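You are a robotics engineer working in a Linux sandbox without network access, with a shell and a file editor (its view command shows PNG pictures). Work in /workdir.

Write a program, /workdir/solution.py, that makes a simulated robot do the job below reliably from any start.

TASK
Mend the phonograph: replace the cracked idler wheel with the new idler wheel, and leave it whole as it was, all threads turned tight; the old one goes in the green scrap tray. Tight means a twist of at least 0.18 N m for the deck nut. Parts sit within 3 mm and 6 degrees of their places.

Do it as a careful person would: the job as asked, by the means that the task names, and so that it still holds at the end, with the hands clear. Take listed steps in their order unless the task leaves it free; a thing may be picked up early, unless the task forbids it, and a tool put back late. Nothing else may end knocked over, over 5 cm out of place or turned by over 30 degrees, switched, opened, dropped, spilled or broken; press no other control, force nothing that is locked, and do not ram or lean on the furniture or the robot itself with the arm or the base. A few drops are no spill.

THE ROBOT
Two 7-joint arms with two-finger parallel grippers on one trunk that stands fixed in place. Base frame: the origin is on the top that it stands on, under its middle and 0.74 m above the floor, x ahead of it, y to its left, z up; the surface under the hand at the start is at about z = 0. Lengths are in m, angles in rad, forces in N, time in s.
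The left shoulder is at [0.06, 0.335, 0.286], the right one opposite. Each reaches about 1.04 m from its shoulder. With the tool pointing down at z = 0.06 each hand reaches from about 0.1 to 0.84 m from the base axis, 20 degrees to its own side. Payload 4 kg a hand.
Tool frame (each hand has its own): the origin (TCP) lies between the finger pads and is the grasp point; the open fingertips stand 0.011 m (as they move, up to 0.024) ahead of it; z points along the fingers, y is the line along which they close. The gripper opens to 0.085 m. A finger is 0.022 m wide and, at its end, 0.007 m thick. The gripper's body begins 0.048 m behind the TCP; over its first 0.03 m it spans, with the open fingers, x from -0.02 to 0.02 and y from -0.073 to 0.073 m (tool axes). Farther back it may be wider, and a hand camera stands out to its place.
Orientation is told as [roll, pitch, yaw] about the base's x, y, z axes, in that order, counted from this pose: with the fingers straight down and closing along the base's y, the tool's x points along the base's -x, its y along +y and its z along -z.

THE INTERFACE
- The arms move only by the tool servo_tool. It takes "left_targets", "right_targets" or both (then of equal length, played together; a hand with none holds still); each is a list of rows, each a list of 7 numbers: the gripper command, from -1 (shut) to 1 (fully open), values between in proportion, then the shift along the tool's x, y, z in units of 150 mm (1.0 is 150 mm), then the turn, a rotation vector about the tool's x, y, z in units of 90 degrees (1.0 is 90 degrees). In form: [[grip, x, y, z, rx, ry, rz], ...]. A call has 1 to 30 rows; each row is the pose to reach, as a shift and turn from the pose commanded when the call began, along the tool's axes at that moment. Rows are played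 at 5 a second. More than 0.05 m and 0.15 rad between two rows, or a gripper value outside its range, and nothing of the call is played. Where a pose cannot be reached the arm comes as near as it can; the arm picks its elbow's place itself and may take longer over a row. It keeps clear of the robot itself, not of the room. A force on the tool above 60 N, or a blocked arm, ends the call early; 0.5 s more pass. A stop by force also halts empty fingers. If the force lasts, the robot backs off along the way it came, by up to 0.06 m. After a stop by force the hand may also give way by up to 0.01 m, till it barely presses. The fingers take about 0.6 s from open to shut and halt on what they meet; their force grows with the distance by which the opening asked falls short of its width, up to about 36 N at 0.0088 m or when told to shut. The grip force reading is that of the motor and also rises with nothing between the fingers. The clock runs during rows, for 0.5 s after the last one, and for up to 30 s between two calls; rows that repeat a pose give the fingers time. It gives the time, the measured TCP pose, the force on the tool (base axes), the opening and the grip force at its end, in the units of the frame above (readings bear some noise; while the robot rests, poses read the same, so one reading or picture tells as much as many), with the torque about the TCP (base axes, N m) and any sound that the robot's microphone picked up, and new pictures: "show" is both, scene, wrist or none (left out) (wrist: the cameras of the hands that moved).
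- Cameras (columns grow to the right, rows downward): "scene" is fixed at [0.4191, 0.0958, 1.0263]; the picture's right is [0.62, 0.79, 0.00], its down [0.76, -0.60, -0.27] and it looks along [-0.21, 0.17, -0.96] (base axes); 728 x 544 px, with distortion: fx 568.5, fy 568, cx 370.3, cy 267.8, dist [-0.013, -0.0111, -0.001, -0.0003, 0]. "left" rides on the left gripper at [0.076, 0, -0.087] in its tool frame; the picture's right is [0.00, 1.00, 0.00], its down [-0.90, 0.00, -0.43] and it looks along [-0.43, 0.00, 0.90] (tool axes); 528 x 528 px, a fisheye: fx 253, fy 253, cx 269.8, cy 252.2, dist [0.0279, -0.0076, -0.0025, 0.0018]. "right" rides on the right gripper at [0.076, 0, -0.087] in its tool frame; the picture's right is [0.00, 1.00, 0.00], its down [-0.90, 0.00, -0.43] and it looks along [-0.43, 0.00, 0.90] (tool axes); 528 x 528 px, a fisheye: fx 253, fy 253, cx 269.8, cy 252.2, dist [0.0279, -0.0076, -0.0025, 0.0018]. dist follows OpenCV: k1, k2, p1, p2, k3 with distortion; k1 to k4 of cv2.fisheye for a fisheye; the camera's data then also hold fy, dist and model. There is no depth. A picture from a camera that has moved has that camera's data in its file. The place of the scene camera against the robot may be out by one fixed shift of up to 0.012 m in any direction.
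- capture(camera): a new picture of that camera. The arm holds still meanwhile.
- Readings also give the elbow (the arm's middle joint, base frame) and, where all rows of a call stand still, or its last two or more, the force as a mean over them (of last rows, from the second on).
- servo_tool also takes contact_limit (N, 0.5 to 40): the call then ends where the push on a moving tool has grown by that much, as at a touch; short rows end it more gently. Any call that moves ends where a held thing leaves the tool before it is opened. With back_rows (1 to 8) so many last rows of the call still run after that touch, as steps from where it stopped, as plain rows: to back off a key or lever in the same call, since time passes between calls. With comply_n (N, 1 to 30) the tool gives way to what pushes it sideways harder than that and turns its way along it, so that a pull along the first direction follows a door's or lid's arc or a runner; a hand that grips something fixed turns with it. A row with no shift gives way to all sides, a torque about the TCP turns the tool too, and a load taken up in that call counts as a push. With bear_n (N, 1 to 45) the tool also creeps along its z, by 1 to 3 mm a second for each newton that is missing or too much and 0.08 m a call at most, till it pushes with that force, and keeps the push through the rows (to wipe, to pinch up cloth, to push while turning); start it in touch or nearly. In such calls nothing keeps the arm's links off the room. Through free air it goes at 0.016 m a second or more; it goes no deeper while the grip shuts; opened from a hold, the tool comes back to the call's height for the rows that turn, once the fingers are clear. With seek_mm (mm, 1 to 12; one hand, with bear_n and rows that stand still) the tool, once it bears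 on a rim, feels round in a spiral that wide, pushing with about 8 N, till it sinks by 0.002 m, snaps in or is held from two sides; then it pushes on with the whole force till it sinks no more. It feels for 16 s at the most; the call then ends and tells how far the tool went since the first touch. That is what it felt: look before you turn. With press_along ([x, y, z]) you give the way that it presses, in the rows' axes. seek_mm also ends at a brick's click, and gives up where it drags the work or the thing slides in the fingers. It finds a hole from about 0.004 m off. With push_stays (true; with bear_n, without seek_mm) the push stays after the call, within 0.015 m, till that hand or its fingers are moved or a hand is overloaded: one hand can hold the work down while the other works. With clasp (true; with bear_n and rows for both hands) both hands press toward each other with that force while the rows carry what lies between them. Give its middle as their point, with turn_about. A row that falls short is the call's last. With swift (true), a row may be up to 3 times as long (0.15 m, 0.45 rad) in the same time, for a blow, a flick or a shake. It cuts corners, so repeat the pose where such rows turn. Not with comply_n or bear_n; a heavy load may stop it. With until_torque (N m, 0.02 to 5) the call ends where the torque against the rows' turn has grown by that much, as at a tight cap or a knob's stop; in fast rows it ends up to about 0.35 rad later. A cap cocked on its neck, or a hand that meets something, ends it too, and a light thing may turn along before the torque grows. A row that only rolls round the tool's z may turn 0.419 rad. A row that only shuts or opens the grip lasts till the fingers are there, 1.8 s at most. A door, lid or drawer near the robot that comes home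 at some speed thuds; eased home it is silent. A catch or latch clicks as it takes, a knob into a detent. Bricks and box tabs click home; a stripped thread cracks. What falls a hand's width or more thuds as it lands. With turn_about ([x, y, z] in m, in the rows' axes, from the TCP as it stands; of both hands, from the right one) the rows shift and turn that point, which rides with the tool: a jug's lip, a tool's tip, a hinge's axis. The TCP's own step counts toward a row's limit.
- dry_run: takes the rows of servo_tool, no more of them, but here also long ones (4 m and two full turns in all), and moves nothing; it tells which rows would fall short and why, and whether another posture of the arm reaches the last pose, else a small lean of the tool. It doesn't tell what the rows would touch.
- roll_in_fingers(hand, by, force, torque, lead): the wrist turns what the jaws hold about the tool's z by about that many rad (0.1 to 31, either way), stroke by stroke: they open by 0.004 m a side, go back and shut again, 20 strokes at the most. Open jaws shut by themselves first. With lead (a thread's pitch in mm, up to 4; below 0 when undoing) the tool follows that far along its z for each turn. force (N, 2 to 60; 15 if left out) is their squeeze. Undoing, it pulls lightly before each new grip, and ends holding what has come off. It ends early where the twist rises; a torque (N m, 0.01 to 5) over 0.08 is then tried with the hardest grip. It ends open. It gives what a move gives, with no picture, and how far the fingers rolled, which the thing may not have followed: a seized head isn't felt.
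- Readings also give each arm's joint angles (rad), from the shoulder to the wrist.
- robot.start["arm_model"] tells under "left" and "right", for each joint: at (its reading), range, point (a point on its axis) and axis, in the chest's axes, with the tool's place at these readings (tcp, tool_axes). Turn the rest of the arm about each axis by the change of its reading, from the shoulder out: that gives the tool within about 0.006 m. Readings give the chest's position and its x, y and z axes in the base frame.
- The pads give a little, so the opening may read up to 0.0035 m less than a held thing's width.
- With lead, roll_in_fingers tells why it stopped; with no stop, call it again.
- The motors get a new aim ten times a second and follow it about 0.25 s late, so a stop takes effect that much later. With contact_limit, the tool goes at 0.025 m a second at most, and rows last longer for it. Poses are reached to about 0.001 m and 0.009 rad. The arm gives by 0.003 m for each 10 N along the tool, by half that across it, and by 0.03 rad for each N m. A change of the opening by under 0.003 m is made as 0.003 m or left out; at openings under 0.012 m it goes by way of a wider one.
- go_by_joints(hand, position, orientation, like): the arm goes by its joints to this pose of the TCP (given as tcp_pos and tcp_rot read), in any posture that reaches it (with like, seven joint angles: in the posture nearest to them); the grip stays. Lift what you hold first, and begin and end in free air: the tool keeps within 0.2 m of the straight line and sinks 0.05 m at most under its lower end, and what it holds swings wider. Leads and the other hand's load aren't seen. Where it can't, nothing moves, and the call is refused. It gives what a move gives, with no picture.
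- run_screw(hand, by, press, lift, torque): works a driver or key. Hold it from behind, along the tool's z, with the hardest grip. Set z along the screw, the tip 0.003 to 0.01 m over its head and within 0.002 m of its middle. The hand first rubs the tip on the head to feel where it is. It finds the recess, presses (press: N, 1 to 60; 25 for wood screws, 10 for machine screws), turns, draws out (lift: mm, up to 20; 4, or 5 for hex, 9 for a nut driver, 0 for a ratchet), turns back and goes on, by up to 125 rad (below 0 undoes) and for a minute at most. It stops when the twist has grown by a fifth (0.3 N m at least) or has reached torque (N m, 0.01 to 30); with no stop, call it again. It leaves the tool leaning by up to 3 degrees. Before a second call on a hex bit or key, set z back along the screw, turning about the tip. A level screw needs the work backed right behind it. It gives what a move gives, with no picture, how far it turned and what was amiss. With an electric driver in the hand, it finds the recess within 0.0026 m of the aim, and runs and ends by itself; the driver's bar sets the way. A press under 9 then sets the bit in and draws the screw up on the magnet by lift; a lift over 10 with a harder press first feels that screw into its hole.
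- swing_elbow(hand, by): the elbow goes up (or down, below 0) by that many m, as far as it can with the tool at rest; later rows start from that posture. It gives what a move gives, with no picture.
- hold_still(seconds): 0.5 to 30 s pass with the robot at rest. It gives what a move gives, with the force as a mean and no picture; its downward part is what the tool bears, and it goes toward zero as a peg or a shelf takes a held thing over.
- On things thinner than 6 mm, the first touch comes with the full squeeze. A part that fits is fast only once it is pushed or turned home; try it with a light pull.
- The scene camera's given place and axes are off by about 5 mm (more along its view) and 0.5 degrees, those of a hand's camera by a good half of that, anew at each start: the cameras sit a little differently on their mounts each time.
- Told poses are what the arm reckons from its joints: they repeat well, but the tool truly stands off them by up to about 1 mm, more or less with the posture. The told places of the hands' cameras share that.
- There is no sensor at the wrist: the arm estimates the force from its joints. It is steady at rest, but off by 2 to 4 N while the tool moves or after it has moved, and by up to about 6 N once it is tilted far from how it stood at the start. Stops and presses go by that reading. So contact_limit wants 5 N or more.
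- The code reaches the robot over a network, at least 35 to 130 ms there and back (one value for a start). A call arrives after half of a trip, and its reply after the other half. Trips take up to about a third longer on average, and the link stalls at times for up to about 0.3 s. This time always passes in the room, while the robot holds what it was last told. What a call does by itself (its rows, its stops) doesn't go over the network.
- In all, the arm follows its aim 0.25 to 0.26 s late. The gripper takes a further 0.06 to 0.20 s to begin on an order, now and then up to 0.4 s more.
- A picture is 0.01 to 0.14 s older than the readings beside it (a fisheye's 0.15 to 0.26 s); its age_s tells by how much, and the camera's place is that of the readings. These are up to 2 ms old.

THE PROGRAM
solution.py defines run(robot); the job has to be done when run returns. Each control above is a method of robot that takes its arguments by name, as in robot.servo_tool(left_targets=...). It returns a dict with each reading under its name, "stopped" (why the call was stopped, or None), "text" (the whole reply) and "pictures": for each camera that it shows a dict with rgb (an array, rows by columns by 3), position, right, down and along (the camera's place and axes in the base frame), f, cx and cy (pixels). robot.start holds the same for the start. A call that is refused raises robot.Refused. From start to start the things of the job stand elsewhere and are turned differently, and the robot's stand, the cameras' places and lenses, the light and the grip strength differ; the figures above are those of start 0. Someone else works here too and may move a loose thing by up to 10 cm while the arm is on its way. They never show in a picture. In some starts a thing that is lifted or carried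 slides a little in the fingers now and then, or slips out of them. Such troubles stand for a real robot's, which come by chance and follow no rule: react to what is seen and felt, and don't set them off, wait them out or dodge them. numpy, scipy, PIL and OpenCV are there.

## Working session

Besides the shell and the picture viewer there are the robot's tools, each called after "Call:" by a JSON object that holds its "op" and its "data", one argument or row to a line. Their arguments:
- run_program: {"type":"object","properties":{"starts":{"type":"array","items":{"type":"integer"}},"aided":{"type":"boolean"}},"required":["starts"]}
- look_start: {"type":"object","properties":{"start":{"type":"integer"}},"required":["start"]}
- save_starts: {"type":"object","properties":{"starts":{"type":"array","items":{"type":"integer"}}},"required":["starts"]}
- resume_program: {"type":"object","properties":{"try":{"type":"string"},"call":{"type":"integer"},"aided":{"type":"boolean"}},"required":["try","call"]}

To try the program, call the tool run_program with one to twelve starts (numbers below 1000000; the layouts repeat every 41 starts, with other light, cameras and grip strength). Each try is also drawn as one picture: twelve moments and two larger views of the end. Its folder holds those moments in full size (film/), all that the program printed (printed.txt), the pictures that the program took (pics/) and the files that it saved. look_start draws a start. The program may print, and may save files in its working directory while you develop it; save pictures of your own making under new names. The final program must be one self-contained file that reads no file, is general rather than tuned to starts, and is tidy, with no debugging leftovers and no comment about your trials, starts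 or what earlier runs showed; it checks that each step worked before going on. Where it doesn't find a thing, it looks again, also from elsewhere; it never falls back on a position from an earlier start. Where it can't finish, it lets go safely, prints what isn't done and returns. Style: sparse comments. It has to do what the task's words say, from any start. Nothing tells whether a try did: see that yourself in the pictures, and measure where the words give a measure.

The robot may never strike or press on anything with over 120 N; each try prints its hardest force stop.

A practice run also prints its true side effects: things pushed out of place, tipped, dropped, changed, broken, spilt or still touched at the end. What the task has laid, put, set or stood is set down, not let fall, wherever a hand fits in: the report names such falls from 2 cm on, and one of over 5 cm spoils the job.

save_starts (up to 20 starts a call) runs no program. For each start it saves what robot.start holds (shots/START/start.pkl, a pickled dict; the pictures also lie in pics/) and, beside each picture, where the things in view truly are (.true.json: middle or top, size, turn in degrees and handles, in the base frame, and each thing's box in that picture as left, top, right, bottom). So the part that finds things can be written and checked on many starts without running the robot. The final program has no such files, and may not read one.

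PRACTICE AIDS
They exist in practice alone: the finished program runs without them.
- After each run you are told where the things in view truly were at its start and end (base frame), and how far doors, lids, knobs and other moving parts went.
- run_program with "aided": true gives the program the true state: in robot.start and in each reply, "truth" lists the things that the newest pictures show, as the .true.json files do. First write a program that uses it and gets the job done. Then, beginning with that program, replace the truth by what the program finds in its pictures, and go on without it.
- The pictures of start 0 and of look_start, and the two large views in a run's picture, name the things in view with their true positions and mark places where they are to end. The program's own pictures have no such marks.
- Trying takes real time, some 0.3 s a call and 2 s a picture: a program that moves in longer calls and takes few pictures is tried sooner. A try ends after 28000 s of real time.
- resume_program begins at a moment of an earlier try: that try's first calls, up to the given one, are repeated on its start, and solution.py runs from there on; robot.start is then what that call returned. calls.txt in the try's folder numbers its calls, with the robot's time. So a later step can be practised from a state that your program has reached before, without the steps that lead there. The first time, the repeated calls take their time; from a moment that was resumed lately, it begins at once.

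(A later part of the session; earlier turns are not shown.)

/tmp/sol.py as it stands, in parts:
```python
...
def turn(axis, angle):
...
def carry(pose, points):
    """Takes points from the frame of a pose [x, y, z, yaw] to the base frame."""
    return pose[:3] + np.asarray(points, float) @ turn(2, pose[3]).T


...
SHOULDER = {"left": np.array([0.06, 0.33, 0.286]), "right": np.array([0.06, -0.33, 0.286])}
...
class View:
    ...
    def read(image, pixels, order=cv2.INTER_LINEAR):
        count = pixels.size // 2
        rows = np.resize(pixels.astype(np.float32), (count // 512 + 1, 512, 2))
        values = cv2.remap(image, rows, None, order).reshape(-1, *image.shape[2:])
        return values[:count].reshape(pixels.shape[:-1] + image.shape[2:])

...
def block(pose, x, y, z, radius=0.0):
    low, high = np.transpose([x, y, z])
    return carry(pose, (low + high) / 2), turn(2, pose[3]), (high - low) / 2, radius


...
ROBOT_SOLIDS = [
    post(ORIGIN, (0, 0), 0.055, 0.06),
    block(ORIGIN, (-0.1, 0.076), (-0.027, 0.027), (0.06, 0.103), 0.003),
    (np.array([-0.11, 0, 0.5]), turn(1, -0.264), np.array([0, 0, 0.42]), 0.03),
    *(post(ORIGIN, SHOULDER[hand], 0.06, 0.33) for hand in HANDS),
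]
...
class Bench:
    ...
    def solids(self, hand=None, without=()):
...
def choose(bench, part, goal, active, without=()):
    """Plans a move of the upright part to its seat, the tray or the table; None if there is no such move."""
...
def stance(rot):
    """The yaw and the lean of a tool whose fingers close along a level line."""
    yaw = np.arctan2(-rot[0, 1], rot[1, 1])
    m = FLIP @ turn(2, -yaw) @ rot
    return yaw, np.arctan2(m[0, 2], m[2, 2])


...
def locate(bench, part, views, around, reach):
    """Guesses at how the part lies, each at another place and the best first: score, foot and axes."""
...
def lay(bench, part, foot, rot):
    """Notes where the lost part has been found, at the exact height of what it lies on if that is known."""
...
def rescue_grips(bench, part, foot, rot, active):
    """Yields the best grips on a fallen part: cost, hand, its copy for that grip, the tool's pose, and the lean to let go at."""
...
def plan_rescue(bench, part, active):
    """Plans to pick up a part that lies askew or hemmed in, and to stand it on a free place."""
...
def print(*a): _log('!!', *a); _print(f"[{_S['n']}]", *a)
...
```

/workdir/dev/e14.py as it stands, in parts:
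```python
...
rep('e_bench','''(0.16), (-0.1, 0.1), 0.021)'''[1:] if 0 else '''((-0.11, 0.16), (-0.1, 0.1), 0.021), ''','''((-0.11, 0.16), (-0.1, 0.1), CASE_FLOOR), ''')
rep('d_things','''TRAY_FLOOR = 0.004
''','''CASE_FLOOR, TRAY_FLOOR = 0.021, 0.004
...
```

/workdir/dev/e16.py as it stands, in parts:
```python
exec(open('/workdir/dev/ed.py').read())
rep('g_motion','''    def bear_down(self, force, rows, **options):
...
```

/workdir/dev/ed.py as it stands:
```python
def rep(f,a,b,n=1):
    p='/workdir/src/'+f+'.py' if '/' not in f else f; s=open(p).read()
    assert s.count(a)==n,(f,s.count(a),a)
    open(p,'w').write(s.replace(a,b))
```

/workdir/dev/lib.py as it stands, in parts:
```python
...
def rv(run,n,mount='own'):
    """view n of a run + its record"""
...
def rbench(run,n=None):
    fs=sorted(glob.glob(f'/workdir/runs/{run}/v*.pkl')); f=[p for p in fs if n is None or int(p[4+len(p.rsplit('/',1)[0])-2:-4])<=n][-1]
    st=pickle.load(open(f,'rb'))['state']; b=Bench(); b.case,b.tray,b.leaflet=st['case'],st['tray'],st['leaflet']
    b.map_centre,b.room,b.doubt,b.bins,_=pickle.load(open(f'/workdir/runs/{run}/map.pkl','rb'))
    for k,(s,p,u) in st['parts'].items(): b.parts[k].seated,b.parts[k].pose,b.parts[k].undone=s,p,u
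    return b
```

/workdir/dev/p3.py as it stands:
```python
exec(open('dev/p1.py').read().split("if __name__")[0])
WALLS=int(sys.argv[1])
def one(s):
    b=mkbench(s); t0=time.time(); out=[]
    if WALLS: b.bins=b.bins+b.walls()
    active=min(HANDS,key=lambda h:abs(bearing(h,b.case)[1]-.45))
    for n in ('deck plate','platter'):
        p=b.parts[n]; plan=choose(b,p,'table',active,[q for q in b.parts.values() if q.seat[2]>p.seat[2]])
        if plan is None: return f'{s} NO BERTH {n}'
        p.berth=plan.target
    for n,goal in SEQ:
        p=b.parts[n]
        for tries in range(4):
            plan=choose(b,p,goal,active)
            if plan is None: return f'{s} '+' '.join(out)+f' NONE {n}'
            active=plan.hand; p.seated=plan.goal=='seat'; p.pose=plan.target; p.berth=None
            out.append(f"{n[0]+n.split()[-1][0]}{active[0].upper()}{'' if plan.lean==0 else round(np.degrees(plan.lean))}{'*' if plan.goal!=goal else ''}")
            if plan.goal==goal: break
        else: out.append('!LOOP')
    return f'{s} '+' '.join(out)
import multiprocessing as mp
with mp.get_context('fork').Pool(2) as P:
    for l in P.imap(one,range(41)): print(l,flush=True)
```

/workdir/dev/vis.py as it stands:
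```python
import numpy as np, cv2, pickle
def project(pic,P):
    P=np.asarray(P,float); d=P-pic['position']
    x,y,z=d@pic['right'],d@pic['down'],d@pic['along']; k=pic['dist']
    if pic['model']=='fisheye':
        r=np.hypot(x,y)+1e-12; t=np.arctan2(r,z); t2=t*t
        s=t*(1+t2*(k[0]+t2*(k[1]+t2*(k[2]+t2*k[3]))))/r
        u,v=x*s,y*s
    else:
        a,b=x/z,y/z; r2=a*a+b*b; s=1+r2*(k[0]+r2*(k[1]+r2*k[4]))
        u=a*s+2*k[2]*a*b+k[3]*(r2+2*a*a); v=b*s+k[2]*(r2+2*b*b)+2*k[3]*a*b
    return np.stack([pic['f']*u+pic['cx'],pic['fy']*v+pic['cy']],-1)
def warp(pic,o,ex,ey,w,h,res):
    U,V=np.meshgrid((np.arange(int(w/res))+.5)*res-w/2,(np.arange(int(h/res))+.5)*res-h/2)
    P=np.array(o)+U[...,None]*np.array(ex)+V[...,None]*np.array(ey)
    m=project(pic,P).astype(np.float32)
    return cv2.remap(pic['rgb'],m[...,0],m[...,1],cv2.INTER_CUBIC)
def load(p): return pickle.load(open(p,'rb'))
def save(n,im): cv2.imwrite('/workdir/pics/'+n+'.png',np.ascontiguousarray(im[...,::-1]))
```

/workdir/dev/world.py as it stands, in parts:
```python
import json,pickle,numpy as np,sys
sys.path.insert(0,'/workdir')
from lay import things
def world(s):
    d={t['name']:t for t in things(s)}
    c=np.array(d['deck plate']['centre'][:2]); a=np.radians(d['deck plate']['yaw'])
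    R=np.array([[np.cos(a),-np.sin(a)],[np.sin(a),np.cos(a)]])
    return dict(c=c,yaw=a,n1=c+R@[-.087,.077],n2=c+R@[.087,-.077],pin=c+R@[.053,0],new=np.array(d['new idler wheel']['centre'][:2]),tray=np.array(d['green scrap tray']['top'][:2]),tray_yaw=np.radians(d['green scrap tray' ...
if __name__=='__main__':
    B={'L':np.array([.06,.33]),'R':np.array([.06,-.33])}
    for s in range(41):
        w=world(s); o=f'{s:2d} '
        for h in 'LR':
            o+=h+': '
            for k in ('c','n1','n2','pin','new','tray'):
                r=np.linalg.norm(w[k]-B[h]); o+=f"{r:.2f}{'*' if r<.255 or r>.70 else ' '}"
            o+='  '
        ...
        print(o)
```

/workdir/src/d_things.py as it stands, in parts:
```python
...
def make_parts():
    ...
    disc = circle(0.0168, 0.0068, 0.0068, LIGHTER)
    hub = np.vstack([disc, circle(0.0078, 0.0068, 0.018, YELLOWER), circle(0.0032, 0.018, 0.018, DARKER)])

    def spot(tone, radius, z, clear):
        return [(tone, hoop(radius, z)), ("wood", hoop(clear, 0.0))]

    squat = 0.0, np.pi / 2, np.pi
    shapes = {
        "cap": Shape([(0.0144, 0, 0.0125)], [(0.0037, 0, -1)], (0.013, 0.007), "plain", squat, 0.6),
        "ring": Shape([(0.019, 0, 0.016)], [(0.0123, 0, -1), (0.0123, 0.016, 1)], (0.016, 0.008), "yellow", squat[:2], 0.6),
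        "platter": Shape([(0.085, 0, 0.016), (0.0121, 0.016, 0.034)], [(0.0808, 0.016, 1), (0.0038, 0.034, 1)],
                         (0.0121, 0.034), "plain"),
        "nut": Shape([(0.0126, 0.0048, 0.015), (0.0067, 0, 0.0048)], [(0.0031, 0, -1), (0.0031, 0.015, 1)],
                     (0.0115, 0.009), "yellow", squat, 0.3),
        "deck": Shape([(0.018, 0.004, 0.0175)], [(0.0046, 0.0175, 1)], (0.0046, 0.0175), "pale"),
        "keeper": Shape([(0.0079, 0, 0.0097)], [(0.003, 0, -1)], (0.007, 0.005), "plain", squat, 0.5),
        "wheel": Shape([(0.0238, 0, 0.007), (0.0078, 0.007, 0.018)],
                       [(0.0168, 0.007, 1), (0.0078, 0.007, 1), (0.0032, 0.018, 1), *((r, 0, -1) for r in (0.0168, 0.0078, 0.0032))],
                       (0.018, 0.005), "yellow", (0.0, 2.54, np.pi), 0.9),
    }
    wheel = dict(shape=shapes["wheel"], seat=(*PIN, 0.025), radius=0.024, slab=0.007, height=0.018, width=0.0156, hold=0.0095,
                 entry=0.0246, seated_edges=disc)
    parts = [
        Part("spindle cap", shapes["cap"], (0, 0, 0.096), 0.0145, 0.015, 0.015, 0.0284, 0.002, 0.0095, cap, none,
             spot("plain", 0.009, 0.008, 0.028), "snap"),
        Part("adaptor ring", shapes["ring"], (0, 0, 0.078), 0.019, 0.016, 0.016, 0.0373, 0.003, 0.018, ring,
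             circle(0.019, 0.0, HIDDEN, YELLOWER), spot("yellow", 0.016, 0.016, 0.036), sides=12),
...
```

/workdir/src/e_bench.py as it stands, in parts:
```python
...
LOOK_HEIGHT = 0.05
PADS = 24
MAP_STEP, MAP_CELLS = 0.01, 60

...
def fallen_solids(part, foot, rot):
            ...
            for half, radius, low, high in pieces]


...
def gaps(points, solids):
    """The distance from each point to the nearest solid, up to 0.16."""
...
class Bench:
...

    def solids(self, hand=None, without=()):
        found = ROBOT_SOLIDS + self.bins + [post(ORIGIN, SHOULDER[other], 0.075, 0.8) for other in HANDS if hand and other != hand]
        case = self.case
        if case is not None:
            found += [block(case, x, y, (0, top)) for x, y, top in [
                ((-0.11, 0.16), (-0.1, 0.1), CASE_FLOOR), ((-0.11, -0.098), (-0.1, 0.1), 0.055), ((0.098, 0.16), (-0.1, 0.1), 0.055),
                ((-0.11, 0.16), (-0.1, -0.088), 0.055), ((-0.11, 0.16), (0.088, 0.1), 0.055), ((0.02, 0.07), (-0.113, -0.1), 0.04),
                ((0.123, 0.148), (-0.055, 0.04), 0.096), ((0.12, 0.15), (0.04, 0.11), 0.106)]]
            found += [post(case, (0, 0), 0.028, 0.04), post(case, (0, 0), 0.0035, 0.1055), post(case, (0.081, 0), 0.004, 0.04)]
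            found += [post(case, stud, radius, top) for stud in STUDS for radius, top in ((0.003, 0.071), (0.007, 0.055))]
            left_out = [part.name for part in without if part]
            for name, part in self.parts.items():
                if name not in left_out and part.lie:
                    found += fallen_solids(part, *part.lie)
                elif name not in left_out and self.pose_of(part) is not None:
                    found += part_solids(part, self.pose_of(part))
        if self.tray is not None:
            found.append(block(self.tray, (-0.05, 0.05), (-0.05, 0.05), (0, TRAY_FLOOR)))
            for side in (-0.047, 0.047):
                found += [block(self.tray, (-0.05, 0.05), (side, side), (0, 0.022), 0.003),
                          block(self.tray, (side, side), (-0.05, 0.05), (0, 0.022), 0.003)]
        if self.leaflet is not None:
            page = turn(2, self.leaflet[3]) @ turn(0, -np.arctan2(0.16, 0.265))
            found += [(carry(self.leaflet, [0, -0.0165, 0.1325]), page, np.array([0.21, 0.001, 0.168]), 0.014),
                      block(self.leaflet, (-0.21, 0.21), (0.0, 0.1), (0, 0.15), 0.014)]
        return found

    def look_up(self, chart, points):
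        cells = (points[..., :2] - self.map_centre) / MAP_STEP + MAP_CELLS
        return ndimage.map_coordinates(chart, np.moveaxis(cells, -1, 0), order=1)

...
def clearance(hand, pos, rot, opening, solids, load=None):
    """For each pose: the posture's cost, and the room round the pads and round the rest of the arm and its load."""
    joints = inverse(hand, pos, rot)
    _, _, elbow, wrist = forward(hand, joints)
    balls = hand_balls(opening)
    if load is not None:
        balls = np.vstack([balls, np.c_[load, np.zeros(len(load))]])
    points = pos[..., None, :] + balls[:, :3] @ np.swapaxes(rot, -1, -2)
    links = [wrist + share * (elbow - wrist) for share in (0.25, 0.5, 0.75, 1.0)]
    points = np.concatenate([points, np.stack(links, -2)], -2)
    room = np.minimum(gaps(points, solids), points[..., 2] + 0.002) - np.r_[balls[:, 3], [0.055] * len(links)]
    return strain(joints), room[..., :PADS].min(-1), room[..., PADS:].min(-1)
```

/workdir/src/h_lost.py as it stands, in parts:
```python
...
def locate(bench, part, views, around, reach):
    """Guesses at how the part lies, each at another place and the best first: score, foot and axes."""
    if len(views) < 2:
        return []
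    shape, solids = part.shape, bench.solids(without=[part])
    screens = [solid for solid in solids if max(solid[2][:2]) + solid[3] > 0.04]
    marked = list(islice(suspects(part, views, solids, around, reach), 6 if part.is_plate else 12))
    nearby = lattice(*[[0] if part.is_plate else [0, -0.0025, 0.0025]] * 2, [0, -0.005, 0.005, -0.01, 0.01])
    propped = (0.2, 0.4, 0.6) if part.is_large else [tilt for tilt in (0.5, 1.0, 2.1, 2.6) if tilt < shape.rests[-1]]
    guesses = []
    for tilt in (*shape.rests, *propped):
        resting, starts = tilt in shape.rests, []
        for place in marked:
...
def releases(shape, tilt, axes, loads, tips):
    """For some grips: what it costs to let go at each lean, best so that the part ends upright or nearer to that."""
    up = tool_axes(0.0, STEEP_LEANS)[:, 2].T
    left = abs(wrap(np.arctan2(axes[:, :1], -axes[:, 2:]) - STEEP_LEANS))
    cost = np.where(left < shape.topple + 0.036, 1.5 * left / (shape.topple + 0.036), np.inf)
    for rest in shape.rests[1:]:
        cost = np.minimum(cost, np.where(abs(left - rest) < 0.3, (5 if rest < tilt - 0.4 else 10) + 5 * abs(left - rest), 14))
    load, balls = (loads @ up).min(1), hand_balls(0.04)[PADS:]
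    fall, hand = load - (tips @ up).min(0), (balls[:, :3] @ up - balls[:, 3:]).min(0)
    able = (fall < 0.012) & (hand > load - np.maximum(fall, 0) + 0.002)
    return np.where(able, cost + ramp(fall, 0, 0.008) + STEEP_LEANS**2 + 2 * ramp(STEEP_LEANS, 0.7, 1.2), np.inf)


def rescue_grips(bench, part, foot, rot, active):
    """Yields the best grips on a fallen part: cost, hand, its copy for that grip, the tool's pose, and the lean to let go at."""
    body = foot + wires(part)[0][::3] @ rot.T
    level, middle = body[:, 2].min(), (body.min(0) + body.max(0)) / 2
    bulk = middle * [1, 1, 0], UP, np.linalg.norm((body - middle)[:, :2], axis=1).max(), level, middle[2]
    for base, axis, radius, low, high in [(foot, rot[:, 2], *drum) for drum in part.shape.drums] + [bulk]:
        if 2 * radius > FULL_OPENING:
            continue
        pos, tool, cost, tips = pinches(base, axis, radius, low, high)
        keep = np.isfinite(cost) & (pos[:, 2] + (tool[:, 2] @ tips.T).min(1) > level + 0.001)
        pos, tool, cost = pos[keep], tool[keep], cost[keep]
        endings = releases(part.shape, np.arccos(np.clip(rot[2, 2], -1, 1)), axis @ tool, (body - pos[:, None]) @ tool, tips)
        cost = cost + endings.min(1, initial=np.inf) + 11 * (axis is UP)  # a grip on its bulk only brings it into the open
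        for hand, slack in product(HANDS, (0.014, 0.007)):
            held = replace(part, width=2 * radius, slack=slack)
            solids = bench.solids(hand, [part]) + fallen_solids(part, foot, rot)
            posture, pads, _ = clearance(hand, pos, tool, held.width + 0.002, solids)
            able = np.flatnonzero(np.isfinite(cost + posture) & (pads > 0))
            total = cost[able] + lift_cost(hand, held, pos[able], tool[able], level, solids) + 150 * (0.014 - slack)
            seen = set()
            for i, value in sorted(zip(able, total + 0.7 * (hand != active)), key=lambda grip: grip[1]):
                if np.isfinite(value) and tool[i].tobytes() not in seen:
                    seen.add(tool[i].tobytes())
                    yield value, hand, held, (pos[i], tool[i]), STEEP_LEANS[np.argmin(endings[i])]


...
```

```bash
cd /workdir; python - <<'E'
exec(open('/workdir/dev/ed.py').read())
rep('e_bench',"""    links = [wrist + share * (elbow - wrist) for share in (0.25, 0.5, 0.75, 1.0)]
""","""    links = [elbow + share * (end - elbow) for end in (wrist, SHOULDER[hand]) for share in (0.25, 0.5, 0.75)][:-1] + [elbow]
""")
E
sed -n 1,141p src/g_motion.py; cat src/h_find.py; cat /tmp/t.py
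```

```text
# ---------------------------------------------------------------- moving an arm


class Arm:
    """One arm: what it last read, and the pose and opening that it was last told."""

    def __init__(self, robot, hand):
        self.robot, self.hand = robot, hand
        self.side = np.sign(SHOULDER[hand][1])
        self.ready = ready_pose(hand)
        self.folded = False
        self.opening = FULL_OPENING
        self.mount = None
        self.sounds = []
        self.note(robot.start)
        self.aim = self.pose

    def note(self, reply):
        pos, angles, self.joints, self.force, self.width = (
            np.asarray(reply[f"{self.hand}_{key}"], float) for key in ("tcp_pos", "tcp_rot", "joint angles", "ft_force", "grip_width"))
        self.pose = pos, Rotation.from_euler("xyz", angles).as_matrix() @ FLIP
        self.stopped = reply.get("stopped") or ""
        self.sounds += [row for row in reply.get("text", "").splitlines() if row.startswith("heard")]

    def heard(self, sound):
        return any(sound in row for row in self.sounds)

    def play(self, poses, **options):
        """Runs through the poses and tells whether it got to their end."""
        for first in range(0, len(poses), 30):
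            (pos, rot), rows, spin = self.aim, [], np.zeros(3)
            for self.aim in poses[first:first + 30]:
                short = Rotation.from_matrix(rot.T @ self.aim[1]).as_rotvec()
                spin = short * (1 - 2 * np.pi / np.linalg.norm(short)) if short @ spin < -4 else short
                rows.append([2 * self.opening / FULL_OPENING - 1, *(self.aim[0] - pos) @ rot / 0.15, *spin / (np.pi / 2)])
            reply = self.robot.servo_tool(**{f"{self.hand}_targets": np.array(rows).tolist()}, **options)
            self.note(reply)
            if self.stopped or "out of reach" in reply["text"]:
                self.aim = self.pose
                return False
        return True

    def shift(self, by, step=0.045, rest=0, **options):
        end = self.aim[0] + by, self.aim[1]
        return self.play(line(self.aim, end, step) + [end] * rest, **options)

    def grip(self, opening):
        self.opening = opening
        self.play([self.aim])

    def travel(self, pose, opening, solids, load=None):
        """Goes to the pose clear of the solids, and tells whether it got there."""
        for _ in range(3):
            self.aim = self.pose
            path = route(self.hand, self.aim, pose, opening, solids, load)
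            if path is None:
                via = self.ready[0], tool_axes(stance(self.ready[1])[0], stance(pose[1])[1])
                legs = [route(self.hand, *leg, opening, solids, load) for leg in ((self.aim, via), (via, pose))]
                if None in legs:
                    return False
                path = legs[0] + legs[1]
            self.play(path + [pose] * 2)
            if np.linalg.norm(self.pose[0] - pose[0]) < 0.006:
                return True
            if "left the tool" in self.stopped or np.linalg.norm(self.force) > 20:
                break
        return False

    def settle(self, pos, rot):
        """Comes to the pose and works off what the readings show to be missing."""
        self.play(line(self.aim, (pos, rot), 0.012, 0.05) + [(pos, rot)])
        for _ in range(4):
            miss, spin = pos - self.pose[0], rot @ self.pose[1].T
            askew = Rotation.from_matrix(spin).magnitude() > 0.013
            if np.linalg.norm(miss * [1, 1, 0.4]) < 0.0004 and not askew:
                return
            end = self.aim[0] + 0.8 * miss, spin @ self.aim[1] if askew else self.aim[1]
            self.play(line(self.aim, end, 0.012, 0.05) + [end])
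        if np.linalg.norm(pos - self.pose[0]) > 0.002:
            raise Mishap(f"the {self.hand} hand does not reach its place")

    def build_up(self, step, count):
        """Aims higher or lower step by step, giving way to what pushes the hand sideways; yields the upward force on it."""
        slack, push = self.force, np.zeros(3)
        for _ in range(count):
            self.shift(step * UP + 0.0002 * push * [1, 1, 0], 0.001, rest=1)
            push = self.force - slack
            yield push[2]

    def feel_round(self):
        """Bears down lightly and circles till what the hand holds sinks."""
        self.play([self.aim] * 2, bear_n=6, seek_mm=4, press_along=(-self.aim[1][2]).tolist())
        self.aim = self.pose

    def twirl(self, pivot, lean, angle, sink=0.0, step=0.4, **options):
        """Lets the fingers come to their opening, then turns clockwise about the upright through the pivot (tool's frame)."""
        pos, rot = self.aim
        down = turn(1, lean)[2]
        pivot = pivot if lean else np.zeros(3)
        count = int(abs(angle) / (min(step, 0.135) if lean else step)) + 1
        poses = []
        for share in np.linspace(0, 1, count + 1):
            turned = rot @ Rotation.from_rotvec(share * angle * down).as_matrix()
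            poses.append((pos + (rot - turned) @ pivot + share * sink * rot @ down, turned))
        return self.play(poses, **options)

    def jump(self, joints):
        pos, rot, _, _ = forward(self.hand, joints)
        angles = Rotation.from_matrix(rot @ FLIP).as_euler("xyz")
        try:
            reply = self.robot.go_by_joints(hand=self.hand, position=pos.tolist(), orientation=angles.tolist(), like=joints.tolist())
        except self.robot.Refused as refusal:
            raise Mishap(f"the {self.hand} arm has no room to swing") from refusal
        self.note(reply)
        self.aim = self.pose
        if np.linalg.norm(self.pose[0] - pos) > 0.03:
            raise Trouble(f"the {self.hand} arm is held up")

    def unfold(self):
        self.jump(inverse(self.hand, *self.ready))
        self.folded = False

    def fold(self):
        """From the ready pose to one high above the table, out of the other arm's way."""
        self.jump(np.array([0, -0.1, 0, 0.75, 0, 1.6, np.copysign(1.2, self.joints[6])]))
        self.folded = True

    def raise_elbow(self):
        highest = forward(self.hand, inverse(self.hand, *self.pose))[2]
        elbow = forward(self.hand, self.joints)[2]
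        if np.linalg.norm(highest - elbow) > 0.1:
            self.note(self.robot.swing_elbow(hand=self.hand, by=float(highest[2] - elbow[2] + 0.01)))

    def look(self, picture=None):
        """A picture whose camera is placed by the TCP's reading, so that what it shows is in the frame the hand moves in."""
        picture = picture or self.robot.capture(camera=self.hand)["pictures"][self.hand]
        view = View({**picture, "position": self.pose[0] + self.pose[1] @ CAMERA_PLACE}, self.mount)
        view.hide_hand(*self.pose, self.width)
        return view


# ---------------------------------------------------------------- finding the things


def best_sweep(views, pattern, centre, reach, step, yaws, least, allowed=None):
    pose, score = max((sweep([view], pattern, centre, reach, step, yaws, allowed) for view in views), key=lambda hit: hit[1])
    return pose if score >= least else None


def find_leaflet(bench, views):
    def faces_case(places, yaw):
        return (bench.case[:2] - places[..., :2]) @ [np.sin(yaw), -np.cos(yaw)] > 0.15

    yaws = bench.case[3] + np.radians(np.arange(-60, 61, 3))
    pose, score = sweep(views, LEAFLET_PATTERN, bench.case, 0.65, 0.008, yaws, faces_case)
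    return pose if score > 0.6 else None


def find_tray(views, centre, reach):
    return best_sweep(views, TRAY_PATTERN, centre, reach, 0.004, ALL_YAWS[:23], 0.72)


def fit_case(bench, view, pose):
    """The case's pose near this one, or None if the picture does not bear it out."""
    edges = bench.case_edges()
    for start in (pose, None):
        if start is None:
            start = snap(view, edges, pose, 0.018, 0.0015, np.radians(np.arange(-5, 6)))
        fitted, _, support = refine([view], edges, start, [0.003, 0.003, 0, 0.015], spans=(4, 2.5, 1.5))
        if support > 0.5:
            return fitted
    return None


def fit_part(part, view, pose, reach=0.004):
    """The part's pose near this one, and how well the picture bears it out."""
    turns = np.radians(np.arange(-4, 5)) if part.is_plate else (0.0,)
    pose = snap(view, part.edges, pose, reach, 0.0007, turns)
    pose, _, support = refine([view], part.edges, pose, [0.002, 0.002, 0, 0.02 * part.is_plate])
    shown = len(facing(view, part.edges, pose)[0]) / len(part.edges)
    return pose, support * ramp(shown, 0.2, 0.45)


def fit_held(part, view, pose):
    """Likewise for a part in the fingers, where it may have slid down."""
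    fits = [refine([view], part.edges, pose - [0, 0, drop, 0], [0.0003, 0.0003, 0.002, 0.02 * part.is_plate])
            for drop in (0.0, 0.003, 0.006)]
    pose, _, support = max(fits, key=lambda fit: fit[2])
    return pose, support


def free_places(bench, part, level):
    """A test for sweep: whether the part could lie there at this height, apart from the other parts."""
    solids = bench.solids(without=[part])

    def allowed(places, _):
        lies = gaps(places + (level + 0.002) * UP, solids) > -0.001
        if level > 0:
            lies &= gaps(places + (level - 0.002) * UP, solids) < 0.001
        return lies

    return allowed


def seek_part(bench, part, view, around, reach):
    """Where the picture shows the upright part within reach of a pose and at its level, or None."""
    step, level = 0.005 if part.is_large else 0.002, around[2]
    yaws = around[3] + ALL_YAWS[23:68] if part.is_plate else (around[3],)
    pattern = [(tone, points + level * UP) for tone, points in (part.pattern[:-1] if level else part.pattern)]
    allowed = free_places(bench, part, level)
    guess = best_sweep([view], pattern, around, reach, step, yaws, 0.4, allowed)
    if guess is None:
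        return None
    pose, support = fit_part(part, view, guess + [0, 0, level, 0], min(4 * step, 0.015))
    return pose if support > 0.5 and allowed(pose[:3] * [1, 1, 0], 0) else None


exec(open('/workdir/dev/lib.py').read())
for run,ns,p,name,act in (('029_start117',[352,354,356,358],[0.406,-0.021,0.008],'keeper cap','left'),('029_start118',[241,243,245,247],[0.477,0.276,0.012],'rear nut','left'),('029_start118',[120,123,125,127],[0.477,0.276,0.012],'rear nut','left'),('029_start116',[339,341,343,345],[0.131,0.1814,0.0138],'front nut','right'),('029_start116',[399,401,403,405],[0.136,0.175,0.0138],'front nut','right')):
    b=rbench(run,ns[0]); b.bins+=b.walls(); part=b.parts[name]; part.seated,part.pose=False,None; part.lost=np.zeros(4)
    vs=[rv(run,n) for n in ns]
    s,foot,rot=locate(b,part,vs,np.array(p),0.04)[0]; lay(b,part,foot,rot); foot,rot=part.lie
    print(name,round(s,1),'foot',(foot-b.case[:3])@turn(2,b.case[3])*1e3,'axis',rot[:,2]@turn(2,b.case[3]))
    g=sorted(rescue_grips(b,part,foot,rot,act),key=lambda g:g[0]); print(len(g))
    for x in g[:6]: print('  ',round(x[0],1),x[1],round(x[2].width,4),x[2].slack,np.degrees(stance(x[3][1])),round(np.degrees(x[4])))
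    t=time.time(); r=plan_rescue(b,part,act); print(r and (r.hand,r.pinch[0].width,np.degrees(stance(r.pinch[1][1])),np.degrees(r.lean),r.target),time.time()-t)
print([(np.round(w[0]+w[1][:,0]*-w[2][0],2)) for w in b.walls()])
```

```bash
cd /workdir; python - <<'E'
exec(open('/workdir/dev/ed.py').read())
rep('d_things','"plain", squat, 0.6),','"plain", squat, 0.85),')
rep('d_things','"yellow", squat[:2], 0.6),','"yellow", squat[:2], 0.9),')
rep('d_things','"yellow", squat, 0.3),','"yellow", squat, 0.42),')
rep('d_things','"plain", squat, 0.5),','"plain", squat, 0.72),')
rep('d_things','(0.0, 2.54, np.pi), 0.9),','(0.0, 2.54, np.pi), 1.2),')
rep('h_lost','1.5 * left / (shape.topple + 0.036), np.inf)','3 * (left / (shape.topple + 0.036)) ** 2, np.inf)')
rep('e_bench',"def solids(self, hand=None, without=()):\n        found = ROBOT_SOLIDS + self.bins + [","def solids(self, hand=None, without=(), leeway=0.014):\n        found = ROBOT_SOLIDS + self.bins + [")
rep('e_bench',"np.array([0.21, 0.001, 0.168]), 0.014),\n                      block(self.leaflet, (-0.21, 0.21), (0.0, 0.1), (0, 0.15), 0.014)]","np.array([0.21, 0.001, 0.168]), leeway),\n                      block(self.leaflet, (-0.21, 0.21), (0.0, 0.1), (0, 0.15), leeway)]")
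E
cat dev/lib.py; cat dev/wrap.py
```

```text
import sys,glob,pickle,time
sys.path.insert(0,'/workdir/dev')
exec(''.join(open(f).read() for f in sorted(glob.glob('/workdir/src/[a-z]_*.py'))))
from vis import load,save
from world import world
np.set_printoptions(precision=2,suppress=True,linewidth=170)
def mkview(pic,read=None,mount=None):
    read=read or pic['read']; v=View(pic,mount)
    if v.fisheye:
        h=min(HANDS,key=lambda h:np.linalg.norm(np.array(read[h+'_tcp_pos'])-pic['position']))
        v.hand=h; v.pos=np.array(read[h+'_tcp_pos']); v.rot=Rotation.from_euler('xyz',read[h+'_tcp_rot']).as_matrix()@FLIP
        v.hide_hand(v.pos,v.rot,read[h+'_grip_width'])
    return v
def lv(p,mount=None): return mkview(load(p),mount=mount)
def startviews(s):
    st=load(f'/workdir/shots/{s}/start.pkl'); return [mkview(st['pictures'][c],st) for c in('left','right','scene')]
S12=[0,1,4,6,9,10,16,21,26,29,34,38]
def rv(run,n,mount='own'):
    """view n of a run + its record"""
    import os
    from PIL import Image
    d=pickle.load(open(f'/workdir/runs/{run}/v{n:03d}.pkl','rb'))
    vs=sorted(glob.glob(f'/workdir/runs/{run}/v*.pkl')); f=[p for p in sorted(glob.glob(f'/workdir/runs/{run}/pics/*.png')) if '/000_' not in p]
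    d['rgb']=np.array(Image.open(f[vs.index(f'/workdir/runs/{run}/v{n:03d}.pkl')]).convert('RGB'))
    d['position']=d['pose'][0]+d['pose'][1]@[0.076,0,-0.087]
    v=View(d,d['mount'] if isinstance(mount,str) else mount); v.hide_hand(*d['pose'],d['width']); v.d=d
    return v
def crop(v,p,r=40,k=8,edges=None,pose=None,mask=False):
    c=np.round(v.project(np.array(p[:3],float))).astype(int); im=np.pad(v.rgb*(1-0.5*mask*(v.free==0))[...,None],((r,r),(r,r),(0,0)))
    c=np.clip(c,0,[v.rgb.shape[1]-1,v.rgb.shape[0]-1])
    im=cv2.resize(im[c[1]:c[1]+2*r,c[0]:c[0]+2*r].astype(np.uint8),None,fx=k,fy=k,interpolation=cv2.INTER_CUBIC)
    if edges is not None:
        for ps,col in zip(pose if isinstance(pose,list) else [pose],[(255,0,0),(0,255,0),(0,0,255)]):
            pts,_,_=facing(v,edges,ps)
            for q in v.project(carry(ps,pts)) if len(pts) else []: cv2.circle(im,tuple(np.round((q-c+r+0.5)*k).astype(int).tolist()),2,col,-1)
    return im
def tile(ims,cols):
    ims=ims+[0*ims[0]]*(-len(ims)%cols)
    return np.vstack([np.hstack(ims[i:i+cols]) for i in range(0,len(ims),cols)])
TN={'spindle cap': 'spindle cap', 'adaptor ring': 'singles adaptor ring', 'platter': 'turntable platter', 'rear nut': 'deck nut', 'front nut': 'deck nut', 'deck plate': 'deck plate', 'keeper cap': 'keeper', 'old wheel': 'cracked idler', 'new wheel': 'new idler'}
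def tpose(d,name,near=None):
    c=[t for t in d['truth'] or [] if TN.get(name,name) in t['name'] and 'centre' in t and 'goal' not in t['name']]
    if not c: return None
    t=c[0] if near is None else min(c,key=lambda t:np.linalg.norm(np.array(t['centre'][:2])-near[:2]))
    return np.array([*t['centre'][:2],t['foot_top_z'][0],np.radians(t['yaw'])])
def rbench(run,n=None):
    fs=sorted(glob.glob(f'/workdir/runs/{run}/v*.pkl')); f=[p for p in fs if n is None or int(p[4+len(p.rsplit('/',1)[0])-2:-4])<=n][-1]
    st=pickle.load(open(f,'rb'))['state']; b=Bench(); b.case,b.tray,b.leaflet=st['case'],st['tray'],st['leaflet']
    b.map_centre,b.room,b.doubt,b.bins,_=pickle.load(open(f'/workdir/runs/{run}/map.pkl','rb'))
    for k,(s,p,u) in st['parts'].items(): b.parts[k].seated,b.parts[k].pose,b.parts[k].undone=s,p,u
    return b


# ================= DEV ONLY =================
import pickle as _pk, sys as _sys, traceback as _tb, time as _tm
np.set_printoptions(precision=2, suppress=True, linewidth=200)
_LOG = open('log.txt', 'w'); _S = dict(t=0, n=0, truth=[], job=None, ev=[])
def _log(*a): _LOG.write(' '.join(str(x) for x in a) + '\n'); _LOG.flush()
def _ctx():
    f, names = _sys._getframe(2), []
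    while f:
        if isinstance(f.f_locals.get('self'), (Job, Arm)) and f.f_code.co_name not in ('play', 'bring', 'inner'): names.append(f.f_code.co_name)
        f = f.f_back
    return '/'.join(names[::-1])
_NAMES = {'spindle cap': 'spindle cap', 'adaptor ring': 'singles adaptor ring', 'platter': 'turntable platter', 'rear nut': 'deck nut', 'front nut': 'deck nut', 'deck plate': 'deck plate', 'keeper cap': 'keeper', 'old wheel': 'cracked idler', 'new wheel': 'new idler'}
def _true(part, near):
    c = [t for t in _S['truth'] or [] if _NAMES[part.name] in t['name'] and 'centre' in t and 'goal' not in t['name']]
    if not c: return None
    t = min(c, key=lambda t: np.linalg.norm(np.array(t['centre'][:2]) - near[:2]))
    return np.array([*t['centre'][:2], t['foot_top_z'][0], np.radians(t['yaw'])]), t['tilt']
def _cmp(part, pose):
    t = None if pose is None else _true(part, pose)
    return '' if t is None else f"est-true {((pose - t[0])[:3] * 1e3).round(1)} yaw {np.degrees(wrap(pose[3] - t[0][3])):.1f} tilt {t[1]}"
class _Proxy:
    def __init__(s, r): s._r = r; s.start = r.start; s.Refused = r.Refused
    def __getattr__(s, name):
        def inner(**kw):
            ctx = _ctx()
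            try: r = getattr(s._r, name)(**kw)
            except s.Refused as e:
                _log('REFUSED', name, ctx, e); raise
            _S['n'] += 1; _S['t'] = r.get('time_s', _S['t'])
            if name == 'capture':
                if kw['camera'] == 'scene': _log(_S['n'], _S['t'], 'scene'); _pk.dump(None, open(f"v{_S['n']:03d}.pkl", 'wb')); return r
                _S['truth'] = r.get('truth'); job = _S['job']; arm = job.arms.get(kw['camera']); pic = r['pictures'][kw['camera']]
                st = dict(case=job.bench.case, tray=job.bench.tray, leaflet=job.bench.leaflet, parts={n: (p.seated, p.pose, p.undone) for n, p in job.bench.parts.items()}, held=job.held and job.held.name, foot=job.foot)
                _pk.dump({**pic, 'rgb': None, 'truth': r.get('truth'), 'pose': arm.pose, 'width': arm.width, 'mount': arm.mount, 'state': st, 'ctx': ctx, 'hand': arm.hand, 'n': _S['n']}, open(f"v{_S['n']:03d}.pkl", 'wb'))
                _log(_S['n'], _S['t'], ctx); return r
            h = kw.get('hand') or ('left' if 'left_targets' in kw else 'right')
            ex = [l for l in r['text'].split('\n') if not l.startswith(('time_s', 'left', 'right', 'chest', 'stops so far', 'truth'))]
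            _log(_S['n'], _S['t'], ctx, h[0], len(kw.get(h + '_targets', [])), r[h + '_tcp_pos'], r[h + '_tcp_rot'], 'F', r[h + '_ft_force'], 'Tz', r[h + '_wrist_torque'][2], 'w', r[h + '_grip_width'], 'gf', r[h + '_grasp_force'], 'q3,7', r[h + '_joint angles'][2], r[h + '_joint angles'][6], ' | '.join(ex)[:230])
            return r
        return inner
def _hook(owner, name, after):
    old = getattr(owner, name) if isinstance(owner, type) else owner[name]
    def inner(*a, **k):
        r = old(*a, **k); after(r, *a, **k); return r
    if isinstance(owner, type): setattr(owner, name, inner)
    else: owner[name] = inner
_G = globals()
_hook(Job, '__init__', lambda r, job, robot: _S.update(job=job))
_hook(Arm, 'look', lambda v, *a: setattr(v, 'n', _S['n']))
def _loc_log(r, bench, part, views, around, reach):
    sc = r[0][0] if r else 0; r = r[0][1:] if sc > 1 else None
    t = _true(part, around if r is None else r[0]); s = 'NONE'
    if r is not None:
        s = f"tilt {np.degrees(np.arccos(r[1][2, 2].clip(-1, 1))):.0f} err {'' if t is None else ((r[0] + part.height / 2 * r[1][:, 2] - t[0][:3])[:2] * 1e3).round(0)}"
    _log('## LOC', repr(dict(name=part.name, ns=[v.n for v in views], around=np.round(around, 4).tolist(), reach=reach, true=t and t[0].round(4).tolist(), tilt=t and t[1])), '=>', s, [(round(float(g[0]), 1), round(np.degrees(np.arccos(g[2][2, 2].clip(-1, 1))))) for g in globals().get('DBG', {}).get('guesses', [])[:3]])
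    if reach < 0.1 or r is None: _print(f"   {part.name}: {sc:.0f} {s} true z {t and round(t[0][2], 3)} tilt {t and t[1]}")
_hook(_G, 'locate', _loc_log)
_hook(_G, 'on_pin', lambda r, b, p, vs: r and (_log('## ONPIN', p.name, [v.n for v in vs], _true(p, b.seat_of(p))), _print('   on pin')))
_hook(_G, 'plan_rescue', lambda r, b, p, a: _log('## RESCUE', p.name, r and (r.hand, round(r.pinch[0].width, 3), r.pinch[0].slack, 'L', round(np.degrees(stance(r.pinch[1][1])[1])), round(np.degrees(r.lean)), r.target)))
_hook(_G, 'choose', lambda r, b, p, g, *a: r and _log('## PLAN', p.name, g, '->', r.goal, r.hand, 'lean', round(np.degrees(r.lean)), 'turn', round(np.degrees(r.turn)), r.target))
_hook(_G, 'fit_part', lambda r, p, v, pose, *a: _log('   fit', p.name, 'moved', ((r[0] - pose)[:3] * 1e3).round(1), round(np.degrees((r[0] - pose)[3]), 2), 'sup', round(float(r[1]), 2), _cmp(p, r[0])))
_hook(_G, 'fit_held', lambda r, p, v, pose: _log('   fit', p.name, 'moved', ((r[0] - pose)[:3] * 1e3).round(1), round(np.degrees((r[0] - pose)[3]), 2), 'sup', round(float(r[1]), 2), _cmp(p, r[0])))
_hook(_G, 'refine', lambda r, v, e, pose, *a, **k: len(e) > 200 and not (len(a) and a[0][2]) and _log('   refine', len(v), 'moved', ((r[0] - pose)[:3] * 1e3).round(1), round(np.degrees((r[0] - pose)[3]), 2), 'sup', round(r[2], 2), ('mount', (r[1] * 1e3).round(1)) if len(v) > 1 else ''))
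_hook(_G, 'sweep', lambda r, v, p, c, reach, step, *a: _log('   sweep', p[0][0], len(v), reach, step, r[0], round(float(r[1]), 2)))
def _grip_log(r, job, part, view, plan):
    ex = np.array([*job.foot_now(), 0]); _log('   held', _cmp(part, ex), 'toolx', job.arm.pose[1][:2, 0])
_hook(Job, 'sight_grip', _grip_log)
def _seat_log(r, job, part, seat, plan):
    t = _true(job.bench.parts['deck plate' if part.seat[2] > 0.056 else 'new wheel'], seat)
    _log('   on pin', part.name, 'foot-seat', ((job.foot_now() - seat[:3]) * 1e3).round(1), 'case-true', '' if t is None or part.seat[2] < 0.056 else ((job.bench.case - t[0])[:2] * 1e3).round(1))
_hook(Job, 'thread_on', _seat_log)
_hook(Bench, 'chart', lambda r, b, v: _pk.dump((b.map_centre, b.room, b.doubt, b.bins, b.leaflet), open('map.pkl', 'wb')))
_hook(Job, 'bring', lambda r, job, n, g: _log('## DONE', n, g, _S['t']))
_print = print
def print(*a): _log('!!', *a); _print(f"[{_S['n']}]", *a)
_run = run
def run(robot):
    try: _run(_Proxy(robot))
    except Exception: _log(_tb.format_exc()); _print(_tb.format_exc()[-900:])
    _print('end', _S['t'], 's', _S['n'], 'calls, cpu', round(_tm.process_time()))
```

```bash
cd /workdir; ls; ls runs 2>/dev/null | tail -3; grep -rn "" /tmp/x.py; cat dev/x_drop.py
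```

```text
dev
lay.py
pics
runs
shots
solution.py
src
start0
tab.py
030_start127
030_start128
030_start129
1:DROPS, SEED, CHANCE = 3, 2, {'*':0.3,'spindle cap':0.3,'platter':0.1,'deck plate':0.1,'adaptor ring':0.2}
2:
3:# ---- induced drops (practice only)
4:_D = dict(armed=False, rng=None, left=DROPS, k=0)
5:def _after_take(r, job, part, plan):
6:    if _D['rng'] is None: _D['rng'] = np.random.default_rng(int(abs(job.robot.start['left_joint angles'][0]) * 1e4 + job.robot.start['pictures']['scene']['rgb'].sum()) + SEED)
7:    _D['armed'] = _D['left'] > 0 and _D['rng'].random() < CHANCE.get(part.name, CHANCE['*']) and not part.__dict__.get('dropped') == plan.goal
8:    if _D['armed']: part.dropped = plan.goal
9:_hook(Job, 'take', _after_take)
10:_play = Arm.play
11:def _play_drop(self, poses, **o):
12:    job = _S['job']
13:    if _D['armed'] and job.held is not None and self is job.arm and len(poses) > 4:
14:        _D['armed'] = False; _D['left'] -= 1; rng = _D['rng']
15:        k = 0 if rng.random() < 0.15 else int(rng.integers(1, min(len(poses) - 3, 13)))
16:        (pos, rot), rows = self.aim, []
17:        for i, self.aim in enumerate(poses[:k + 2]):
18:            rows.append([2 * (job.held.width + 0.012) / FULL_OPENING - 1 if i >= k else -1, *(self.aim[0] - pos) @ rot / 0.15, *Rotation.from_matrix(rot.T @ self.aim[1]).as_rotvec() / (np.pi / 2)])
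19:        self.note(self.robot.servo_tool(**{f"{self.hand}_targets": np.array(rows).tolist()}))
20:        self.aim = self.pose; _play(self, [self.aim]); self.stopped = 'the held thing left the tool'
21:        _log('## DROP', job.held.name, 'row', k, 'of', len(poses)); _print('DROP', job.held.name, end='; ')
22:        return False
23:    return _play(self, poses, **o)
24:Arm.play = _play_drop

# ---- induced drops (practice only)
_D = dict(armed=False, rng=None, left=DROPS, k=0)
def _after_take(r, job, part, plan):
    if _D['rng'] is None: _D['rng'] = np.random.default_rng(int(abs(job.robot.start['left_joint angles'][0]) * 1e4 + job.robot.start['pictures']['scene']['rgb'].sum()) + SEED)
    _D['armed'] = _D['left'] > 0 and _D['rng'].random() < CHANCE.get(part.name, CHANCE['*']) and not part.__dict__.get('dropped') == plan.goal
    if _D['armed']: part.dropped = plan.goal
_hook(Job, 'take', _after_take)
_play = Arm.play
def _play_drop(self, poses, **o):
    job = _S['job']
    if _D['armed'] and job.held is not None and self is job.arm and len(poses) > 4:
        _D['armed'] = False; _D['left'] -= 1; rng = _D['rng']
        k = 0 if rng.random() < 0.15 else int(rng.integers(1, min(len(poses) - 3, 13)))
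        (pos, rot), rows = self.aim, []
        for i, self.aim in enumerate(poses[:k + 2]):
            rows.append([2 * (job.held.width + 0.012) / FULL_OPENING - 1 if i >= k else -1, *(self.aim[0] - pos) @ rot / 0.15, *Rotation.from_matrix(rot.T @ self.aim[1]).as_rotvec() / (np.pi / 2)])
        self.note(self.robot.servo_tool(**{f"{self.hand}_targets": np.array(rows).tolist()}))
        self.aim = self.pose; _play(self, [self.aim]); self.stopped = 'the held thing left the tool'
        _log('## DROP', job.held.name, 'row', k, 'of', len(poses)); _print('DROP', job.held.name, end='; ')
        return False
    return _play(self, poses, **o)
Arm.play = _play_drop
```

```bash
cd /workdir; python - <<'E'
exec(open('/workdir/dev/ed.py').read())
rep('h_lost',"shape, solids = part.shape, bench.solids(without=[part])","shape, solids = part.shape, bench.solids(without=[part], leeway=0.001)")
rep('h_lost',"""    bulk = middle""","""    leeway = np.clip(gaps(body, bench.leaflet_solids(0.0)).min() - 0.004, -0.002, LEEWAY)
    bulk = middle""")
rep('h_lost',"solids = bench.solids(hand, [part]) + fallen_solids(part, foot, rot)","solids = bench.solids(hand, [part], leeway) + fallen_solids(part, foot, rot)")
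s=open('src/e_bench.py').read()
a=s.index("        if self.leaflet is not None:\n            page"); b=s.index("    def look_up")
s=s[:a]+'''        return found + self.leaflet_solids(leeway)

    def leaflet_solids(self, leeway):
        if self.leaflet is None:
            return []
        page = turn(2, self.leaflet[3]) @ turn(0, -np.arctan2(0.16, 0.265))
        return [(carry(self.leaflet, [0, -0.0165, 0.1325]), page, np.array([0.21, 0.001, 0.168]), leeway),
                block(self.leaflet, (-0.21, 0.21), (0.0, 0.1), (0, 0.15), leeway)]

'''+s[b:]
s=s.replace("leeway=0.014","leeway=LEEWAY").replace("PADS = 24\n","LEEWAY = 0.014\nPADS = 24\n")
open('src/e_bench.py','w').write(s)
E
cat > /tmp/t5.py <<'E'
exec(open('/workdir/dev/lib.py').read())
for run,ns,p,name,act in (('030_start117',[183, 185, 187, 189],[0.286,-0.116,0.008],'front nut','right'),):
    b=rbench(run,ns[0]); part=b.parts[name]; part.seated,part.pose=False,None; part.lost=np.zeros(4)
    vs=[rv(run,n) for n in ns]
    for reach,c in ((0.2,np.array(p)+[0.05,0.05,0]),(0.04,np.array(p))):
        L=locate(b,part,vs,c,reach); print([(round(g[0],1),g[1].round(3),g[2][2,2].round(2)) for g in L[:3]])
    s,foot,rot=L[0]; lay(b,part,foot,rot); print(part.pose,part.lie)
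    print('choose',None if part.lie else choose(b,part,'table',act))
    g=sorted(rescue_grips(b,part,foot,rot,act),key=lambda g:g[0]); print(len(g))
    for x in g[:6]: print('  ',round(x[0],1),x[1],round(x[2].width,4),x[2].slack,np.degrees(stance(x[3][1])),round(np.degrees(x[4])))
    t=time.time(); r=plan_rescue(b,part,act); print(r and (r.hand,r.pinch[0].width,np.degrees(stance(r.pinch[1][1])),np.degrees(r.lean),r.target),time.time()-t)
E
OMP_NUM_THREADS=1 python /tmp/t5.py; OMP_NUM_THREADS=1 python /tmp/t.py
```

```text
[(np.float64(20.2), array([ 0.29, -0.12, -0.  ]), np.float64(1.0)), (np.float64(11.3), array([ 0.31, -0.15,  0.05]), np.float64(-0.54)), (np.float64(0.0), array([ 0.17, -0.04,  0.01]), np.float64(0.96))]
[(np.float64(20.2), array([ 0.29, -0.12, -0.  ]), np.float64(1.0)), (np.float64(12.2), array([ 0.31, -0.15,  0.05]), np.float64(-0.52)), (np.float64(-0.0), array([ 0.27, -0.15,  0.01]), np.float64(1.0))]
None (array([ 0.29, -0.11, -0.  ]), array([[1., 0., 0.],
       [0., 1., 0.],
       [0., 0., 1.]]))
choose None
140
   0.8 right 0.0252 0.014 [-90.   0.] 0
   0.8 right 0.0252 0.014 [-67.5   4. ] 4
   0.9 right 0.0252 0.014 [-67.5   0. ] 0
   1.0 right 0.0252 0.014 [-90.   4.] 4
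   1.6 left 0.0252 0.014 [112.5  16. ] 16
   1.7 left 0.0252 0.014 [90. 16.] 16
('right', 0.0252, array([-90.,   0.]), np.float64(0.0), array([ 0.64,  0.04,  0.  , -0.26])) 3.8279144763946533
keeper cap 8.6 foot [ -5.42 147.15   7.84] axis [-1.    0.04  0.  ]
332
   8.6 left 0.0158 0.007 [-173.9  -24. ] 40
   9.3 right 0.0158 0.007 [-173.9  -24. ] 40
   13.3 left 0.0184 0.014 [112.5   0. ] 0
   13.4 left 0.0184 0.014 [112.5   4. ] 4
   13.4 left 0.0184 0.014 [90.  0.] 0
   13.4 left 0.0184 0.014 [112.5   8. ] 8
('left', 0.0158, array([-173.9,  -24. ]), np.float64(40.0), array([ 0.64,  0.15,  0.  , -2.05])) 1.2908101081848145
rear nut 8.5 foot [  42.77 -114.66   12.58] axis [-0.76 -0.65  0.  ]
12
   14.9 left 0.0291 0.014 [-112.5  -12. ] -12
   15.6 left 0.0291 0.014 [-112.5  -20. ] -20
   15.7 left 0.0291 0.014 [-112.5  -16. ] -16
   15.9 left 0.0291 0.007 [-112.5  -12. ] -12
   16.6 left 0.0291 0.007 [-112.5  -20. ] -20
   16.7 left 0.0291 0.007 [-112.5  -16. ] -16
('left', np.float64(0.02913174118128473), array([-112.5,  -12. ]), np.float64(-12.000000000000002), array([ 0.58,  0.3 ,  0.  , -1.29])) 2.1467249393463135
rear nut 6.9 foot [  42.79 -114.68   12.54] axis [-0.77 -0.64  0.  ]
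12
   15.9 left 0.0278 0.014 [-112.5  -20. ] -20
   16.0 left 0.0278 0.014 [-112.5  -16. ] -16
   16.1 left 0.0278 0.014 [-112.5  -12. ] -12
   16.9 left 0.0278 0.007 [-112.5  -20. ] -20
   17.0 left 0.0278 0.007 [-112.5  -16. ] -16
   17.2 left 0.0278 0.007 [-112.5  -12. ] -12
('left', np.float64(0.02782085730839068), array([-112.5,  -20. ]), np.float64(-20.0), array([ 0.58,  0.3 ,  0.  , -1.31])) 1.8289709091186523
front nut 17.3 foot [ 174.05 -104.29   15.  ] axis [ 0.  0. -1.]
245
   11.3 right 0.0252 0.014 [ 22.5 -20. ] 56
   11.5 right 0.0252 0.014 [ 22.5 -16. ] 60
   11.6 right 0.0252 0.014 [ 45. -20.] 56
   11.7 right 0.0252 0.014 [ 45. -32.] 44
   11.8 left 0.0252 0.014 [ 67.5 -40. ] 40
   11.9 right 0.0134 0.014 [ 45. -32.] 44
('right', 0.0252, array([ 45., -32.]), np.float64(44.0), array([-0.09,  0.2 ,  0.  , -1.37])) 11.419841527938843
front nut 15.1 foot [178.85 -97.91  15.  ] axis [ 0.  0. -1.]
201
   10.9 left 0.0252 0.014 [ 90. -48.] 40
   11.6 right 0.0252 0.014 [ 45. -32.] 44
   11.6 right 0.0252 0.014 [ 45. -20.] 56
   11.8 left 0.0252 0.007 [ 90. -48.] 40
   11.9 left 0.0134 0.014 [ 90. -48.] 40
   12.0 left 0.0134 0.014 [ 90. -44.] 40
('left', 0.0252, array([ 90., -48.]), np.float64(40.0), array([ 0.24, -0.15,  0.  , -4.43])) 5.246870279312134
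[array([-0.04, -0.53,  0.75]), array([ 0.63, -0.04,  0.75]), array([0.07, 0.95, 0.75]), array([-0.26,  0.02,  0.75])]
```

```bash
cd /workdir; python - <<'E'
exec(open('/workdir/dev/ed.py').read())
rep('h_lost',"    shape, solids = part.shape, bench.solids(without=[part], leeway=0.001)","    shape, solids = part.shape, bench.solids(without=[part], leeway=None)  # nothing can lie on the leaflet's page")
rep('e_bench',"        if self.leaflet is None:\n            return []","        if self.leaflet is None or leeway is None:\n            return []")
E
OMP_NUM_THREADS=1 python /tmp/t5.py | head -3; OMP_NUM_THREADS=1 python dev/p3.py 1 > /tmp/w2.txt; diff /tmp/w1.txt /tmp/w2.txt; wc -l /tmp/w2.txt
```

```text
[(np.float64(21.2), array([ 0.29, -0.12, -0.  ]), np.float64(1.0)), (np.float64(0.0), array([ 0.17, -0.04,  0.01]), np.float64(1.0)), (np.float64(-0.0), array([ 0.5 , -0.11,  0.03]), np.float64(1.0))]
[(np.float64(21.2), array([ 0.29, -0.12, -0.  ]), np.float64(1.0)), (np.float64(-0.0), array([ 0.3 , -0.15,  0.02]), np.float64(1.0)), (np.float64(0.0), array([ 0.31, -0.15,  0.04]), np.float64(0.0))]
None (array([ 0.29, -0.11, -0.  ]), array([[1., 0., 0.],
41 /tmp/w2.txt
```

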